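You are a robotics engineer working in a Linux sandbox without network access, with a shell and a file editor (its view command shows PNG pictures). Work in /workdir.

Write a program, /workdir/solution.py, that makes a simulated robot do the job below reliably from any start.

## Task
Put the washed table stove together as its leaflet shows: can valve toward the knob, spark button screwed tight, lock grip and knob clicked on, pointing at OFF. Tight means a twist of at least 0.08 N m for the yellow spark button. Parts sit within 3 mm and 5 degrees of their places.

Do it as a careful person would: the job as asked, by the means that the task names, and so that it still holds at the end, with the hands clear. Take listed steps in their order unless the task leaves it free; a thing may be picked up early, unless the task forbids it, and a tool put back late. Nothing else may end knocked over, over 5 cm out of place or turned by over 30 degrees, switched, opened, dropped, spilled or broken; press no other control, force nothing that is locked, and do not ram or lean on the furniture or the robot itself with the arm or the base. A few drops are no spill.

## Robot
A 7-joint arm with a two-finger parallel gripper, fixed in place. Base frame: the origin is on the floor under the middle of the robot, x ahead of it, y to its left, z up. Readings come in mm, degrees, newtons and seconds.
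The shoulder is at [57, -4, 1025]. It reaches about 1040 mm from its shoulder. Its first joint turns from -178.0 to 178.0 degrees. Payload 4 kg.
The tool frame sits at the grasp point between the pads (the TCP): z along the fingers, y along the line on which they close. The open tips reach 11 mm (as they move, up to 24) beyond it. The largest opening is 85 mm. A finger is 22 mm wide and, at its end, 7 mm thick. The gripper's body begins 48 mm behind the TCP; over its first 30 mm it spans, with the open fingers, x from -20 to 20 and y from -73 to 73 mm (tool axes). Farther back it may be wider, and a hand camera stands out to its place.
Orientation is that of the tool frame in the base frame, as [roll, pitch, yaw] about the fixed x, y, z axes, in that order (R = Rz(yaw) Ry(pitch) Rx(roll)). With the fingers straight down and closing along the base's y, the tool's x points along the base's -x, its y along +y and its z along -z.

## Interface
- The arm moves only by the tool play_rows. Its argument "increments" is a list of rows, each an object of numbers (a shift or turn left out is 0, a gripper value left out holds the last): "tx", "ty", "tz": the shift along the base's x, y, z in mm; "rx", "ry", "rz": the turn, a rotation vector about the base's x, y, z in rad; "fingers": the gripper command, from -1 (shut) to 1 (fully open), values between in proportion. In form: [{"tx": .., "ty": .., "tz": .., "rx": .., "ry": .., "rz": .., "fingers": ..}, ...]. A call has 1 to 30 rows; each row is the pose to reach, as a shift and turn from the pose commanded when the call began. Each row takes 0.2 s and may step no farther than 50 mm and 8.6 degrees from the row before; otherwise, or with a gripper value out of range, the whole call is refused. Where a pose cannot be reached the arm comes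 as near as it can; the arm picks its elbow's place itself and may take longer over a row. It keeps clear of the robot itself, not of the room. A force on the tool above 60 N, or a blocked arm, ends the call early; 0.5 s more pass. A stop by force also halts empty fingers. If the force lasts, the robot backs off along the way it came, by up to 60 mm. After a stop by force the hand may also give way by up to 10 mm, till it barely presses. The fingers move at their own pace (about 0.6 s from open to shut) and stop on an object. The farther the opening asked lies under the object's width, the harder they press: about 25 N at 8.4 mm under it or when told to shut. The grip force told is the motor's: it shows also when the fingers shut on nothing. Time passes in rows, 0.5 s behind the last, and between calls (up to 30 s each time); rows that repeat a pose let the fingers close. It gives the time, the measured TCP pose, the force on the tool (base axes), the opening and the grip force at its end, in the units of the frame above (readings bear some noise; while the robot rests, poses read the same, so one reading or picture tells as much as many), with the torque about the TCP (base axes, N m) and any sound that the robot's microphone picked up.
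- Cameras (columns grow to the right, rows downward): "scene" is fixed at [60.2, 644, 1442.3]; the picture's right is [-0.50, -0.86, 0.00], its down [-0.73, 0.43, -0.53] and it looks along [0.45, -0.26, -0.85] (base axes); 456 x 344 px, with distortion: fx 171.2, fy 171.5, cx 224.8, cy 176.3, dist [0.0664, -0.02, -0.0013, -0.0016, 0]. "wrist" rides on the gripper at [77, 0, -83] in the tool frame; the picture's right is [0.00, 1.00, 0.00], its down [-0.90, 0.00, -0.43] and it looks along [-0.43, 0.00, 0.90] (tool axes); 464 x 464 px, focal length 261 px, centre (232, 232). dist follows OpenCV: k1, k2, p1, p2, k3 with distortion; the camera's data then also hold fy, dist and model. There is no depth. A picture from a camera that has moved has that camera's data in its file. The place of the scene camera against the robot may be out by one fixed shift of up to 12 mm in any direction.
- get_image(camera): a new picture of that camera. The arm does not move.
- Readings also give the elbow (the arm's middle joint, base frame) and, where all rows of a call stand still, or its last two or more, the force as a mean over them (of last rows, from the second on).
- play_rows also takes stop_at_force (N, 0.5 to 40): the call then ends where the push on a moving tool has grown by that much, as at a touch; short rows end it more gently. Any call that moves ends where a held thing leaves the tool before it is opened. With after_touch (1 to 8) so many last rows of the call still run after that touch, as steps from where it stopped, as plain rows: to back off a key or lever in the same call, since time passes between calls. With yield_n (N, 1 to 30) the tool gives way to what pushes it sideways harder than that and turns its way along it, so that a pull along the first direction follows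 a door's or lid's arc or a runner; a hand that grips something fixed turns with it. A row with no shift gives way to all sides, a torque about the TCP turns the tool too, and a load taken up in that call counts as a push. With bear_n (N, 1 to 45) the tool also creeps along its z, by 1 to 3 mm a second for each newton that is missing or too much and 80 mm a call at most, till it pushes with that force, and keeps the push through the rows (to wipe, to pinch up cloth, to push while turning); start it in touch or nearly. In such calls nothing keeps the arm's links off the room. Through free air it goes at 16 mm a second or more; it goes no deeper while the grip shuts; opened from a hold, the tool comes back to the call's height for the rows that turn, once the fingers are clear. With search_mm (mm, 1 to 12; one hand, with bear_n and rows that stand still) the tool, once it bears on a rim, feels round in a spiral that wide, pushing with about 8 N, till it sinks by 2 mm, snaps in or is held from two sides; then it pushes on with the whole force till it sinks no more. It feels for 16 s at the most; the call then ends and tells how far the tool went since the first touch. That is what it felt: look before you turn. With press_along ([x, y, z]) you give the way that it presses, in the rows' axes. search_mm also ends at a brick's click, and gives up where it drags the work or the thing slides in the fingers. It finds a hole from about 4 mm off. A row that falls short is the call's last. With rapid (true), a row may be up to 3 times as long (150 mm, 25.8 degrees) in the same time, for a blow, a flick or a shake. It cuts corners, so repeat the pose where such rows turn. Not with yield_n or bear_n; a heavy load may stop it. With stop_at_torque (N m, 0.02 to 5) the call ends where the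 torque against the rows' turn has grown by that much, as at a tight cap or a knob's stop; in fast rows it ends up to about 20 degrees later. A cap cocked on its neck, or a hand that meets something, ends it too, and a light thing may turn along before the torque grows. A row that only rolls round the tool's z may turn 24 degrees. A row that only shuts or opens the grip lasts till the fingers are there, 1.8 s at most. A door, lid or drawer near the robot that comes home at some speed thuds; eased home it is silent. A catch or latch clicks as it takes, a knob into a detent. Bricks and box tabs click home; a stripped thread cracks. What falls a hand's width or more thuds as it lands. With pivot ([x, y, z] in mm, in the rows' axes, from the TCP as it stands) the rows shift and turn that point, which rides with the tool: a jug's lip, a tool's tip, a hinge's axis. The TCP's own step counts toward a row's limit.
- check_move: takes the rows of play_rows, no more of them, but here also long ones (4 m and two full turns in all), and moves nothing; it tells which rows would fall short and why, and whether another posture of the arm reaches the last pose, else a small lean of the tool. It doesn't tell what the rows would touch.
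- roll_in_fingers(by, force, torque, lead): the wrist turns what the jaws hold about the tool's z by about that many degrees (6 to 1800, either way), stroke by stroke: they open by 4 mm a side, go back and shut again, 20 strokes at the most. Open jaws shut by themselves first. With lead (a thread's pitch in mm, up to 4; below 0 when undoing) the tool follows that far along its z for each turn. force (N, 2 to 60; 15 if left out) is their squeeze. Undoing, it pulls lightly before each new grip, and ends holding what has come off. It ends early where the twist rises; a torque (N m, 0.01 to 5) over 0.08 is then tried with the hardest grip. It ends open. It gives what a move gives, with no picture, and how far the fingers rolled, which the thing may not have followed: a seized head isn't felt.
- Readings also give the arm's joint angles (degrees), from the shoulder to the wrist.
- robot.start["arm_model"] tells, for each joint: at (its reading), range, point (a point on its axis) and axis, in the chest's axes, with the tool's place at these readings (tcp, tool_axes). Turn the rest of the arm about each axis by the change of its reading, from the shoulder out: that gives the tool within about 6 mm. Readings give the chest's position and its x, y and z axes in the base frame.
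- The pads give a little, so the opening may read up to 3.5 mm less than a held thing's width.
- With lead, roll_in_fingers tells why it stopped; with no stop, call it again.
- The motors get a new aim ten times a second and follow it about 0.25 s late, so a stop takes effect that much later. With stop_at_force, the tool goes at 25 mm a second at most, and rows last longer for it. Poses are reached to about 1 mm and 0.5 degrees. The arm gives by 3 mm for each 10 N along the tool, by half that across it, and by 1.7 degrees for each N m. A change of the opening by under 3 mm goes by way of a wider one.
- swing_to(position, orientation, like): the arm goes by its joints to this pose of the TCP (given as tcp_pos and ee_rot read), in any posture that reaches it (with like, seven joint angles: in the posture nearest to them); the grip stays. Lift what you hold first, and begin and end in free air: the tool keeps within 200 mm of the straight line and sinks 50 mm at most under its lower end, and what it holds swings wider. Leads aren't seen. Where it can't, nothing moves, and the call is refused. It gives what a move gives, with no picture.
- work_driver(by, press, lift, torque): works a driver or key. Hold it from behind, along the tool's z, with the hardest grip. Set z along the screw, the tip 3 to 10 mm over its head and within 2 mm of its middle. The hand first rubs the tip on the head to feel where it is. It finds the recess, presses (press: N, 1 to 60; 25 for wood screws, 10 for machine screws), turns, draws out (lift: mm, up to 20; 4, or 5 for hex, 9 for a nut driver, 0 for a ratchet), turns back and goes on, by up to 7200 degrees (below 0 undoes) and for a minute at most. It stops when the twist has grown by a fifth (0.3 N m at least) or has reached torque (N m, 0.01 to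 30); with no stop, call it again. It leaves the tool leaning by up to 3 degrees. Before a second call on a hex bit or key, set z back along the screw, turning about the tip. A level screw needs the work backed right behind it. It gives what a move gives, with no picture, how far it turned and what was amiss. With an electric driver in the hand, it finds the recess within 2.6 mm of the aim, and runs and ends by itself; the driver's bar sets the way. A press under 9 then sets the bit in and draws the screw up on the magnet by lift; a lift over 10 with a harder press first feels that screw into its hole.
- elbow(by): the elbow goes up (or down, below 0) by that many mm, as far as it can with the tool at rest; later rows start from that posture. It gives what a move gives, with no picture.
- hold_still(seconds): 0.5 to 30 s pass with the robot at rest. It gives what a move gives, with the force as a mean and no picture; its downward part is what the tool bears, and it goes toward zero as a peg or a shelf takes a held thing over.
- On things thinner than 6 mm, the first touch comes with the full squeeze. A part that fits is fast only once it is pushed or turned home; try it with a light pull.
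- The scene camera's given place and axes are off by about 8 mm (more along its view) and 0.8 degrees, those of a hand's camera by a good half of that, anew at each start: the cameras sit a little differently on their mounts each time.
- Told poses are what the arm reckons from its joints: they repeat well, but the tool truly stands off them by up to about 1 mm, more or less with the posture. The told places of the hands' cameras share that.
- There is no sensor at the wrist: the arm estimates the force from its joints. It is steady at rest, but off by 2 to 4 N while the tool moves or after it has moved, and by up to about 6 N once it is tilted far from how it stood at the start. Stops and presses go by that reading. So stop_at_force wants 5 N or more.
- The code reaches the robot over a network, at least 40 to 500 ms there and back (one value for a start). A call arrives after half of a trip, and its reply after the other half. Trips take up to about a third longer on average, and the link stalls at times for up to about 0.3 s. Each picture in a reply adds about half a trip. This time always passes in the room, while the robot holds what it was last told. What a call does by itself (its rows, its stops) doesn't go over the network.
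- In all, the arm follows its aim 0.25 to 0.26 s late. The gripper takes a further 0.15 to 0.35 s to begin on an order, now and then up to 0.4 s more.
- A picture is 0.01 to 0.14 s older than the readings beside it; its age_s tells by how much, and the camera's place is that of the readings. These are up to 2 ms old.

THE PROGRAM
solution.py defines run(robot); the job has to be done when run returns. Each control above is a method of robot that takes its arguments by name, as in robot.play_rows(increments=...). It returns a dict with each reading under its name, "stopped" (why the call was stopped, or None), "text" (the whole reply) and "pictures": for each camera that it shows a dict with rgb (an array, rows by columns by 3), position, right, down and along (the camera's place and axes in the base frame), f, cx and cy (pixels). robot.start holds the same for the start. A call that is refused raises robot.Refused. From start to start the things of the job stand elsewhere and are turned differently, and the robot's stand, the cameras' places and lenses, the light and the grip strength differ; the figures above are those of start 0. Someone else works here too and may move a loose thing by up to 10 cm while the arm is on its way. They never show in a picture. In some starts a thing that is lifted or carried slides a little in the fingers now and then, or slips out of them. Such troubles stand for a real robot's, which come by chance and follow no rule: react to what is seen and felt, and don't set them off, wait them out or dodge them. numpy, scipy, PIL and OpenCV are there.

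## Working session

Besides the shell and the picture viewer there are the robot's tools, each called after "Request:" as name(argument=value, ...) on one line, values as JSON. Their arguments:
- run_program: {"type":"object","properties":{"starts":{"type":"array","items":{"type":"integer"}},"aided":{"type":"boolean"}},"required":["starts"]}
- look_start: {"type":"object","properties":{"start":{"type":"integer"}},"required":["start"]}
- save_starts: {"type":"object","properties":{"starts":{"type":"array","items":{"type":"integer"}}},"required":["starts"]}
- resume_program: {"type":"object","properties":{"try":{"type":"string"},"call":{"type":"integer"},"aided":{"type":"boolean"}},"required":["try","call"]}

Start 0 reads:
t: 0.0
tcp_pos: [411.3, 109.8, 1111.7]
ee_rot: [180.0, 0.1, -180.0]
wrist_force: [0.0, 0.0, 0.0]
moment: [0.0, 0.0, 0.0]
width: 85.1
finger_force: 0.0
joint angles: [-36.9, 22.6, -79.3, 84.9, 22.3, 90.5, 138.7]
elbow: [177.9, -102.1, 1416.1]
chest position: [-0.0, 0.0, 1024.8]
chest axes: [[1.0, 0.0, 0.0], [0.0, 1.0, 0.0], [0.0, 0.0, 1.0]]
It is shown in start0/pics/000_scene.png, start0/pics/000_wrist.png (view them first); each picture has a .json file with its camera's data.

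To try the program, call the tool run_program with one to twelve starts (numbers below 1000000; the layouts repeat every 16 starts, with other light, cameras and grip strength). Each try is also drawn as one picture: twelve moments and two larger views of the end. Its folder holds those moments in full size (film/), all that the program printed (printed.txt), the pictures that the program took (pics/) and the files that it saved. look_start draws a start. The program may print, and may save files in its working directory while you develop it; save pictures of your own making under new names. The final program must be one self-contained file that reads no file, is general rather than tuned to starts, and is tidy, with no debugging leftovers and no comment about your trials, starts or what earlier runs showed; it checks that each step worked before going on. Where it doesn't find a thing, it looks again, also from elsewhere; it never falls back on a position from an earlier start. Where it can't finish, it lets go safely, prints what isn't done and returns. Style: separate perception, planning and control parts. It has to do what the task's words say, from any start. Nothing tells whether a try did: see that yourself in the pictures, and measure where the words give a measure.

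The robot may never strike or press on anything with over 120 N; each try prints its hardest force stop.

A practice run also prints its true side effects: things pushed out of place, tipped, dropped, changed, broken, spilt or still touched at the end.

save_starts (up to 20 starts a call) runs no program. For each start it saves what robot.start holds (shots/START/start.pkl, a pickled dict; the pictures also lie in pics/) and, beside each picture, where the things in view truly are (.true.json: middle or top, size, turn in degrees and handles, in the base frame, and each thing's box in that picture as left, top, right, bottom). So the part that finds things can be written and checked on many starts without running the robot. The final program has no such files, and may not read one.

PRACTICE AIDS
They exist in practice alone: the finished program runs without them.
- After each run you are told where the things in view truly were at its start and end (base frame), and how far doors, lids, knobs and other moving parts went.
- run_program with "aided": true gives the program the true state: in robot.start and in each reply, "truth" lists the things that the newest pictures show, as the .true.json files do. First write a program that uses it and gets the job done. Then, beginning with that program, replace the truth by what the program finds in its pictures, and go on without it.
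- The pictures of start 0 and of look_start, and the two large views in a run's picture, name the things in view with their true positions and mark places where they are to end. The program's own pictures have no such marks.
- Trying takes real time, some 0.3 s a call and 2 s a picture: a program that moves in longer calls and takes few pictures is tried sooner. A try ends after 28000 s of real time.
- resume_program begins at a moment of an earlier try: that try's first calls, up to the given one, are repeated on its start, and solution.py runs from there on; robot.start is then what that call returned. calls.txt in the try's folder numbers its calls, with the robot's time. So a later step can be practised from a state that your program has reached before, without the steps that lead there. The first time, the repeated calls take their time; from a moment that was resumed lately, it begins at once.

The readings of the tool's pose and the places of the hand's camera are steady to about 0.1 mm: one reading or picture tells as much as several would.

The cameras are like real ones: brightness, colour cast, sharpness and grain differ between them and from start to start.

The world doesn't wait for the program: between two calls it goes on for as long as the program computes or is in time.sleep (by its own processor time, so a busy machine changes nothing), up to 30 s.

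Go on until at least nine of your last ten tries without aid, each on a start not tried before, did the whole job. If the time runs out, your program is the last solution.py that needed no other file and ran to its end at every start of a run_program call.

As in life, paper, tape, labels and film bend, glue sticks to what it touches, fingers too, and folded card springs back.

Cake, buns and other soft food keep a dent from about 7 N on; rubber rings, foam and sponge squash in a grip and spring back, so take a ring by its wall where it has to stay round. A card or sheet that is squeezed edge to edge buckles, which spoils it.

```bash
cd /workdir; ls -laR . | head -50; cat start0/pics/*.json; nproc; free -g; python3 -c "import cv2,scipy,numpy,sys;print(cv2.__version__,scipy.__version__,numpy.__version__,sys.version)"; pip list 2>/dev/null
```

```text
.:
total 16
drwxr-xr-x  4 agent agent 4096 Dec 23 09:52 .
drwxr-xr-x 22 root  root  4096 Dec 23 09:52 ..
drwxr-xr-x  2 agent agent 4096 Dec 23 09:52 pics
drwxr-xr-x  3 agent agent 4096 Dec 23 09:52 start0

./pics:
total 8
drwxr-xr-x 2 agent agent 4096 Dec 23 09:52 .
drwxr-xr-x 4 agent agent 4096 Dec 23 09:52 ..

./start0:
total 12
drwxr-xr-x 3 agent agent 4096 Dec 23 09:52 .
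drwxr-xr-x 4 agent agent 4096 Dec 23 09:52 ..
drwxr-xr-x 2 agent agent 4096 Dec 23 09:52 pics

./start0/pics:
total 636
drwxr-xr-x 2 agent agent   4096 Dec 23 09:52 .
drwxr-xr-x 3 agent agent   4096 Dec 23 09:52 ..
-rw-r--r-- 1 agent agent    272 Jan  1  1970 000_scene.json
-rw-r--r-- 1 agent agent 288105 Jan  1  1970 000_scene.png
-rw-r--r-- 1 agent agent    194 Jan  1  1970 000_wrist.json
-rw-r--r-- 1 agent agent 343125 Jan  1  1970 000_wrist.png
{"position": [60.2, 644.0, 1442.3], "right": [-0.504, -0.8637, 0.0], "down": [-0.735, 0.4289, -0.5253], "along": [0.4537, -0.2647, -0.8509], "f": 171.2, "cx": 224.8, "cy": 176.3, "fy": 171.5, "dist": [0.0664, -0.02, -0.0013, -0.0016, 0], "model": "radial", "age_s": 0.114}{"position": [334.7, 110.0, 1194.2], "right": [0.0008, 1.0, 0.0003], "down": [0.9021, -0.0008, 0.4314], "along": [0.4314, -0.0002, -0.9021], "f": 261.0, "cx": 232.0, "cy": 232.0, "age_s": 0.048}2
               total        used        free      shared  buff/cache   available
Mem:               3           0           3           0           0           3
Swap:              0           0           0
4.12.0 1.16.1 2.3.5 3.13.15 (main, Aug  5 2026, 12:25:43) [GCC 15.3.0]
```

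View /workdir/start0/pics/000_scene.png

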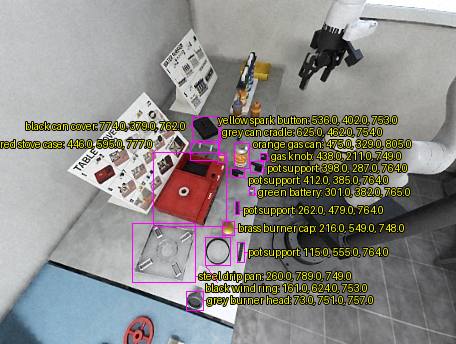

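View /workdir/start0/pics/000_wrist.png

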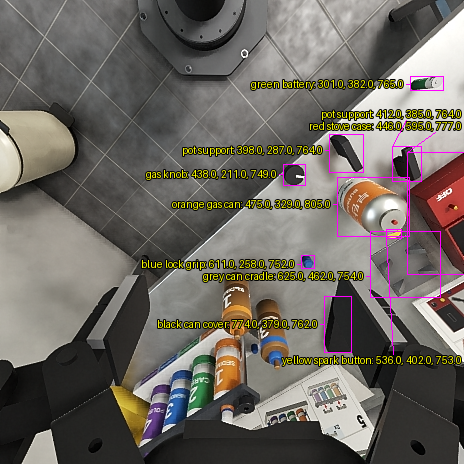

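Request:
save_starts(starts=[0,1,2,3,4,5,6,7,8,9,10,11,12,13,14,15])

```text
shots/0: start.pkl, pics/000_scene.true.json, pics/000_wrist.true.json
shots/1: start.pkl, pics/000_scene.true.json, pics/000_wrist.true.json
shots/2: start.pkl, pics/000_scene.true.json, pics/000_wrist.true.json
shots/3: start.pkl, pics/000_scene.true.json, pics/000_wrist.true.json
shots/4: start.pkl, pics/000_scene.true.json, pics/000_wrist.true.json
shots/5: start.pkl, pics/000_scene.true.json, pics/000_wrist.true.json
shots/6: start.pkl, pics/000_scene.true.json, pics/000_wrist.true.json
shots/7: start.pkl, pics/000_scene.true.json, pics/000_wrist.true.json
shots/8: start.pkl, pics/000_scene.true.json, pics/000_wrist.true.json
shots/9: start.pkl, pics/000_scene.true.json, pics/000_wrist.true.json
shots/10: start.pkl, pics/000_scene.true.json, pics/000_wrist.true.json
shots/11: start.pkl, pics/000_scene.true.json, pics/000_wrist.true.json
shots/12: start.pkl, pics/000_scene.true.json, pics/000_wrist.true.json
shots/13: start.pkl, pics/000_scene.true.json, pics/000_wrist.true.json
shots/14: start.pkl, pics/000_scene.true.json, pics/000_wrist.true.json
shots/15: start.pkl, pics/000_scene.true.json, pics/000_wrist.true.json
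```

```bash
cd /workdir; ls -R shots/0; python3 -c "
import pickle,json
s=pickle.load(open('shots/0/start.pkl','rb'))
for k,v in s.items():
    if k=='pictures':
        for c,p in v.items(): print(c,{a:(b if a!='rgb' else b.shape) for a,b in p.items()})
    else: print(k,v)
"; cat shots/0/pics/000_scene.true.json; echo; cat shots/0/pics/000_wrist.true.json
```

```text
shots/0:
pics
start.pkl

shots/0/pics:
000_scene.json
000_scene.png
000_scene.true.json
000_wrist.json
000_wrist.png
000_wrist.true.json
stopped None
text t: 0.0
tcp_pos: [411.3, 109.8, 1111.7]
ee_rot: [180.0, 0.1, -180.0]
wrist_force: [0.0, 0.0, 0.0]
moment: [0.0, 0.0, 0.0]
width: 85.1
finger_force: 0.0
joint angles: [-36.9, 22.6, -79.3, 84.9, 22.3, 90.5, 138.7]
elbow: [177.9, -102.1, 1416.1]
chest position: [-0.0, 0.0, 1024.8]
chest axes: [[1.0, 0.0, 0.0], [0.0, 1.0, 0.0], [0.0, 0.0, 1.0]]
t 0.0
tcp_pos [411.3, 109.8, 1111.7]
ee_rot [180.0, 0.1, -180.0]
wrist_force [0.0, 0.0, 0.0]
moment [0.0, 0.0, 0.0]
width 85.1
finger_force 0.0
joint angles [-36.9, 22.6, -79.3, 84.9, 22.3, 90.5, 138.7]
elbow [177.9, -102.1, 1416.1]
chest position [-0.0, 0.0, 1024.8]
chest axes [[1.0, 0.0, 0.0], [0.0, 1.0, 0.0], [0.0, 0.0, 1.0]]
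scene {'position': array([  60.2,  644. , 1442.3]), 'right': array([-0.504 , -0.8637,  0.    ]), 'down': array([-0.735 ,  0.4289, -0.5253]), 'along': array([ 0.4537, -0.2647, -0.8509]), 'f': 171.2, 'cx': 224.8, 'cy': 176.3, 'fy': 171.5, 'dist': array([ 0.0664, -0.02  , -0.0013, -0.0016,  0.    ]), 'model': 'radial', 'age_s': 0.114, 'rgb': (344, 456, 3)}
wrist {'position': array([ 334.7,  110. , 1194.2]), 'right': array([8.e-04, 1.e+00, 3.e-04]), 'down': array([ 9.021e-01, -8.000e-04,  4.314e-01]), 'along': array([ 4.314e-01, -2.000e-04, -9.021e-01]), 'f': 261.0, 'cx': 232.0, 'cy': 232.0, 'age_s': 0.048, 'rgb': (464, 464, 3)}
arm_model {'at': [-36.89, 22.61, -79.26, 84.95, 22.29, 90.5, 138.75], 'range': [[-175.0, 175.0], [-126.0, 126.0], [-175.0, 175.0], [2.0, 145.0], [-175.0, 175.0], [-117.0, 117.0], [-175.0, 175.0]], 'point': [[60.0, 0.0, -128.4], [56.8, -4.3, 0.0], [117.6, -57.9, 194.2], [178.4, -102.1, 390.8], [331.1, 39.8, 395.3], [410.6, 109.8, 396.4], [410.9, 109.9, 228.9]], 'axis': [[0.0, 0.0, 1.0], [0.6002, 0.7998, 0.0], [-0.3075, 0.2308, -0.9231], [-0.6136, 0.6934, 0.3777], [-0.7516, -0.6596, -0.0099], [-0.6596, 0.7516, -0.0016], [-0.002, 0.0004, 1.0]], 'slides': [False, False, False, False, False, False, False], 'tcp': [411.1, 109.8, 86.9], 'tool_axes': [[-1.0, -0.0003, -0.002], [-0.0003, 1.0, -0.0004], [0.002, -0.0004, -1.0]]}
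{"time_s": 0.0, "things": [{"name": "red stove case", "centre": [446.0, 595.0, 777.0], "size": [290.0, 210.0, 74.0], "yaw": -48.0, "tilt": 0, "foot_top_z": [740.0, 814.0], "box": [153, 152, 226, 226]}, {"name": "steel drip pan", "centre": [260.0, 789.0, 749.0], "size": [172.0, 172.0, 18.0], "yaw": -39.0, "tilt": 0, "foot_top_z": [740.0, 758.0], "box": [132, 223, 195, 282]}, {"name": "grey burner head", "centre": [73.0, 751.0, 757.0], "size": [54.0, 54.0, 34.0], "yaw": 56.0, "tilt": 50, "foot_top_z": [722.0, 793.0], "box": [186, 291, 203, 310]}, {"name": "brass burner cap", "centre": [216.0, 549.0, 748.0], "size": [52.0, 52.0, 16.0], "yaw": -147.0, "tilt": 0, "foot_top_z": [740.0, 756.0], "box": [222, 221, 234, 235]}, {"name": "black wind ring", "centre": [161.0, 624.0, 753.0], "size": [88.0, 88.0, 26.0], "yaw": -45.0, "tilt": 0, "foot_top_z": [740.0, 766.0], "box": [205, 237, 230, 265]}, {"name": "pot support", "centre": [115.0, 555.0, 764.0], "size": [58.0, 12.0, 48.0], "yaw": 137.0, "tilt": 0, "foot_top_z": [740.0, 788.0], "box": [237, 242, 244, 262]}, {"name": "pot support", "centre": [412.0, 385.0, 764.0], "size": [58.0, 12.0, 48.0], "yaw": 33.0, "tilt": 0, "foot_top_z": [740.0, 788.0], "box": [231, 168, 244, 177]}, {"name": "pot support", "centre": [262.0, 479.0, 764.0], "size": [58.0, 12.0, 48.0], "yaw": -30.0, "tilt": 0, "foot_top_z": [740.0, 788.0], "box": [235, 201, 239, 214]}, {"name": "pot support", "centre": [398.0, 287.0, 764.0], "size": [58.0, 12.0, 48.0], "yaw": -142.0, "tilt": 0, "foot_top_z": [740.0, 788.0], "box": [250, 161, 263, 172]}, {"name": "grey can cradle", "centre": [625.0, 462.0, 754.0], "size": [90.0, 132.0, 28.0], "yaw": -49.0, "tilt": 0, "foot_top_z": [740.0, 767.0], "box": [190, 142, 218, 160]}, {"name": "orange gas can", "centre": [475.0,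 329.0, 805.0], "size": [65.0, 65.0, 130.0], "yaw": -149.0, "tilt": 0, "foot_top_z": [740.0, 870.0], "box": [234, 143, 249, 168]}, {"name": "black can cover", "centre": [774.0, 379.0, 762.0], "size": [97.0, 140.0, 45.0], "yaw": 92.0, "tilt": 0, "foot_top_z": [740.0, 785.0], "box": [192, 116, 218, 140]}, {"name": "green battery", "centre": [301.0, 382.0, 765.0], "size": [14.0, 14.0, 50.0], "yaw": 35.0, "tilt": 0, "foot_top_z": [740.0, 790.0], "box": [249, 187, 254, 195]}, {"name": "gas knob", "centre": [438.0, 211.0, 749.0], "size": [34.0, 34.0, 19.0], "yaw": 173.0, "tilt": 0, "foot_top_z": [740.0, 759.0], "box": [260, 153, 267, 160]}, {"name": "blue lock grip", "centre": [611.0, 258.0, 752.0], "size": [20.0, 20.0, 25.0], "yaw": -21.0, "tilt": 0, "foot_top_z": [740.0, 765.0]}, {"name": "yellow spark button", "centre": [536.0, 402.0, 753.0], "size": [28.0, 28.0, 27.0], "yaw": -59.0, "tilt": 0, "foot_top_z": [740.0, 767.0], "box": [218, 155, 224, 162]}]}
{"time_s": 0.0, "things": [{"name": "red stove case", "centre": [446.0, 595.0, 777.0], "size": [290.0, 210.0, 74.0], "yaw": -48.0, "tilt": 0, "foot_top_z": [740.0, 814.0], "box": [407, 152, 464, 274]}, {"name": "steel drip pan", "centre": [260.0, 789.0, 749.0], "size": [172.0, 172.0, 18.0], "yaw": -39.0, "tilt": 0, "foot_top_z": [740.0, 758.0]}, {"name": "grey burner head", "centre": [73.0, 751.0, 757.0], "size": [54.0, 54.0, 34.0], "yaw": 56.0, "tilt": 50, "foot_top_z": [722.0, 793.0]}, {"name": "brass burner cap", "centre": [216.0, 549.0, 748.0], "size": [52.0, 52.0, 16.0], "yaw": -147.0, "tilt": 0, "foot_top_z": [740.0, 756.0]}, {"name": "black wind ring", "centre": [161.0, 624.0, 753.0], "size": [88.0, 88.0, 26.0], "yaw": -45.0, "tilt": 0, "foot_top_z": [740.0, 766.0]}, {"name": "pot support", "centre": [115.0, 555.0, 764.0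], "size": [58.0, 12.0, 48.0], "yaw": 137.0, "tilt": 0, "foot_top_z": [740.0, 788.0]}, {"name": "pot support", "centre": [412.0, 385.0, 764.0], "size": [58.0, 12.0, 48.0], "yaw": 33.0, "tilt": 0, "foot_top_z": [740.0, 788.0], "box": [392, 146, 421, 181]}, {"name": "pot support", "centre": [262.0, 479.0, 764.0], "size": [58.0, 12.0, 48.0], "yaw": -30.0, "tilt": 0, "foot_top_z": [740.0, 788.0]}, {"name": "pot support", "centre": [398.0, 287.0, 764.0], "size": [58.0, 12.0, 48.0], "yaw": -142.0, "tilt": 0, "foot_top_z": [740.0, 788.0], "box": [329, 134, 363, 172]}, {"name": "grey can cradle", "centre": [625.0, 462.0, 754.0], "size": [90.0, 132.0, 28.0], "yaw": -49.0, "tilt": 0, "foot_top_z": [740.0, 767.0], "box": [370, 231, 440, 297]}, {"name": "orange gas can", "centre": [475.0, 329.0, 805.0], "size": [65.0, 65.0, 130.0], "yaw": -149.0, "tilt": 0, "foot_top_z": [740.0, 870.0], "box": [337, 177, 409, 236]}, {"name": "black can cover", "centre": [774.0, 379.0, 762.0], "size": [97.0, 140.0, 45.0], "yaw": 92.0, "tilt": 0, "foot_top_z": [740.0, 785.0], "box": [324, 296, 351, 352]}, {"name": "green battery", "centre": [301.0, 382.0, 765.0], "size": [14.0, 14.0, 50.0], "yaw": 35.0, "tilt": 0, "foot_top_z": [740.0, 790.0], "box": [410, 76, 443, 90]}, {"name": "gas knob", "centre": [438.0, 211.0, 749.0], "size": [34.0, 34.0, 19.0], "yaw": 173.0, "tilt": 0, "foot_top_z": [740.0, 759.0], "box": [283, 164, 305, 185]}, {"name": "blue lock grip", "centre": [611.0, 258.0, 752.0], "size": [20.0, 20.0, 25.0], "yaw": -21.0, "tilt": 0, "foot_top_z": [740.0, 765.0], "box": [301, 255, 314, 268]}, {"name": "yellow spark button", "centre": [536.0, 402.0, 753.0], "size": [28.0, 28.0, 27.0], "yaw": -59.0, "tilt": 0, "foot_top_z": [740.0, 767.0], "box": [386, 229, 401, 238]}]}
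```

```bash
cd /workdir; mkdir -p tmp; python3 -c "
import cv2,numpy as np,pickle
for k in range(2):
  ims=[]
  for i in range(8*k,8*k+8):
    s=pickle.load(open(f'shots/{i}/start.pkl','rb'))
    im=s['scene']['rgb'][:,:,::-1].copy()
    cv2.putText(im,str(i),(5,20),0,0.7,(0,0,255),2)
    ims.append(cv2.resize(im,(456,344)))
  cv2.imwrite(f'tmp/sc{k}.png',np.vstack([np.hstack(ims[:4]),np.hstack(ims[4:])]))
s=pickle.load(open(f'shots/0/start.pkl','rb'))
cv2.imwrite('tmp/s0.png',cv2.resize(s['scene']['rgb'][:,:,::-1],None,fx=3.5,fy=3.5,interpolation=cv2.INTER_CUBIC))
for i in range(16):
    s=pickle.load(open(f'shots/{i}/start.pkl','rb'))
    print(i,s['tcp_pos'],s['ee_rot'],s['joint angles'],s['chest position'],s['scene']['position'],s['scene']['along'],s['scene']['f'],s['scene']['rgb'].shape,s['wrist']['f'],s['wrist']['rgb'].shape, s['wrist'].get('dist'))
"
```

```text
Traceback (most recent call last):
  File "<string>", line 7, in <module>
    im=s['scene']['rgb'][:,:,::-1].copy()
       ~^^^^^^^^^
KeyError: 'scene'
```

View /workdir/tmp/s0.png

```text
The path /workdir/tmp/s0.png does not exist. Please provide a valid path.
```

View /workdir/tmp/sc0.png

```text
The path /workdir/tmp/sc0.png does not exist. Please provide a valid path.
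```

View /workdir/tmp/sc1.png

```text
The path /workdir/tmp/sc1.png does not exist. Please provide a valid path.
```

```bash
cd /workdir; mkdir -p tmp; python3 -c "
import cv2,numpy as np,pickle
for k in range(2):
  ims=[]
  for i in range(8*k,8*k+8):
    s=pickle.load(open(f'shots/{i}/start.pkl','rb'))['pictures']
    im=s['scene']['rgb'][:,:,::-1].copy()
    cv2.putText(im,str(i),(5,20),0,0.7,(0,0,255),2)
    ims.append(cv2.resize(im,(456,344)))
  cv2.imwrite(f'tmp/sc{k}.png',np.vstack([np.hstack(ims[:4]),np.hstack(ims[4:])]))
s=pickle.load(open(f'shots/0/start.pkl','rb'))['pictures']
cv2.imwrite('tmp/s0.png',cv2.resize(s['scene']['rgb'][:,:,::-1],None,fx=3.5,fy=3.5,interpolation=cv2.INTER_CUBIC))
for i in range(16):
    s=pickle.load(open(f'shots/{i}/start.pkl','rb')); p=s['pictures']
    print(i,s['tcp_pos'],s['ee_rot'],s['joint angles'],s['chest position'],p['scene']['position'],p['scene']['along'],p['scene']['f'],p['scene']['rgb'].shape,p['wrist']['f'],p['wrist']['rgb'].shape, p['wrist'].get('dist'))
"
```

```text
0 [411.3, 109.8, 1111.7] [180.0, 0.1, -180.0] [-36.9, 22.6, -79.3, 84.9, 22.3, 90.5, 138.7] [-0.0, 0.0, 1024.8] [  60.2  644.  1442.3] [ 0.4537 -0.2647 -0.8509] 171.2 (344, 456, 3) 261.0 (464, 464, 3) None
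1 [120.5, 424.6, 1089.2] [179.9, -0.1, -180.0] [85.7, 15.9, 5.6, 79.8, -1.7, 84.4, 99.9] [-0.0, 0.0, 1024.9] [ 227.6  505.1 1440.9] [ 0.3399  0.2254 -0.9131] 159.2 (344, 456, 3) 261.0 (464, 464, 3) None
2 [451.7, 88.0, 1033.3] [180.0, 0.1, 180.0] [-30.9, 25.4, -64.0, 91.6, 23.3, 77.6, 144.0] [-0.0, -0.0, 1024.7] [  56.   494.7 1440. ] [ 0.2667 -0.2331 -0.9352] 159.2 (344, 456, 3) 261.0 (464, 464, 3) None
3 [308.2, 411.1, 1032.2] [-180.0, 0.0, 180.0] [60.2, 24.2, 2.4, 78.1, -1.0, 77.8, 122.1] [-0.0, 0.1, 1024.7] [ 398.9  644.2 1439.3] [-0.0457 -0.2578 -0.9651] 211.6 (344, 456, 3) 261.0 (464, 464, 3) None
4 [439.9, 133.3, 1037.8] [-180.0, 0.0, 180.0] [-23.0, 24.4, -61.7, 90.7, 21.9, 78.0, 138.8] [-0.2, -0.0, 1024.6] [ 226.6  495.8 1440.3] [ 0.2923 -0.1896 -0.9373] 196.2 (344, 456, 3) 261.0 (464, 464, 3) None
5 [488.3, -23.2, 1022.0] [-180.0, -0.1, 179.9] [-43.0, 30.5, -63.7, 88.0, 27.6, 78.8, 157.0] [0.0, 0.2, 1024.7] [  62.5  499.8 1282.8] [ 0.5585 -0.009  -0.8294] 160.7 (344, 456, 3) 261.0 (464, 464, 3) None
6 [313.4, 336.1, 1048.2] [-180.0, 0.0, -180.0] [52.5, 15.9, -0.4, 87.4, 0.2, 76.8, 127.1] [0.1, -0.1, 1024.7] [  57.5  500.5 1280.2] [ 0.3307  0.0223 -0.9435] 159.2 (344, 456, 3) 261.0 (464, 464, 3) None
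7 [439.1, 54.7, 1111.0] [-180.0, 0.0, 180.0] [-43.3, 28.8, -84.2, 82.5, 28.7, 93.7, 142.0] [0.3, 0.0, 1024.7] [ 396.2  639.4 1442. ] [-0.1669 -0.4728 -0.8652] 164.1 (344, 456, 3) 261.0 (464, 464, 3) None
8 [467.3, 33.3, 1051.0] [-180.0, 0.1, 179.9] [131.8, -39.3, 88.3, 90.9, 39.4, 90.4, 136.3] [0.0, -0.0, 1024.9] [ 225.5  493.5 1440.2] [ 0.2455 -0.2893 -0.9252] 159.2 (344, 456, 3) 261.0 (464, 464, 3) None
9 [451.4, 88.1, 1058.8] [-180.0, 0.0, 180.0] [-31.4, 24.5, -65.3, 87.9, 22.4, 81.9, 145.0] [-0.1, 0.1, 1024.7] [ 395.8  640.6 1441.4] [-0.1849 -0.4165 -0.8902] 170.1 (344, 456, 3) 261.0 (464, 464, 3) None
10 [268.8, 372.9, 1042.7] [180.0, 0.0, 180.0] [59.1, 17.0, -2.0, 86.9, 0.6, 76.2, 118.8] [0.2, 0.0, 1024.8] [ 393.  -481.8 1449.7] [-0.311   0.8075 -0.5012] 178.8 (344, 456, 3) 261.0 (464, 464, 3) None
11 [349.0, 299.5, 1079.8] [-180.0, 0.0, 180.0] [43.5, 14.5, -3.2, 83.4, 0.8, 82.1, 133.4] [-0.1, -0.1, 1024.8] [ 400.4  497.7 1439. ] [ 0.0194 -0.1027 -0.9945] 211.4 (344, 456, 3) 261.0 (464, 464, 3) None
12 [221.2, 402.7, 1084.5] [-180.0, 0.0, -179.8] [66.5, 16.8, -2.1, 79.3, 0.6, 83.8, 111.6] [0.1, -0.1, 1024.7] [ 398.6  495.6 1439.4] [-0.0611 -0.1966 -0.9786] 188.0 (344, 456, 3) 261.0 (464, 464, 3) None
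13 [411.9, 204.7, 1103.8] [180.0, 0.0, 180.0] [7.0, 15.3, -31.3, 80.3, 7.9, 86.5, 142.2] [0.0, -0.0, 1025.0] [  60.9  505.7 1442.7] [ 0.4877  0.2571 -0.8343] 159.2 (344, 456, 3) 261.0 (464, 464, 3) None
14 [392.0, 296.1, 1075.9] [179.9, 0.0, 179.9] [39.3, 18.5, -3.2, 78.6, 1.0, 82.9, 137.5] [-0.2, -0.0, 1024.7] [ 223.8  642.9 1440.1] [ 0.1665 -0.3175 -0.9335] 159.2 (344, 456, 3) 261.0 (464, 464, 3) None
15 [119.3, 448.8, 1010.5] [-180.0, 0.0, 180.0] [80.7, 21.5, -2.3, 86.4, 0.9, 72.2, 96.9] [0.0, -0.1, 1024.9] [ 397.7  643.5 1440. ] [-0.1019 -0.2881 -0.9522] 174.7 (344, 456, 3) 261.0 (464, 464, 3) None
```

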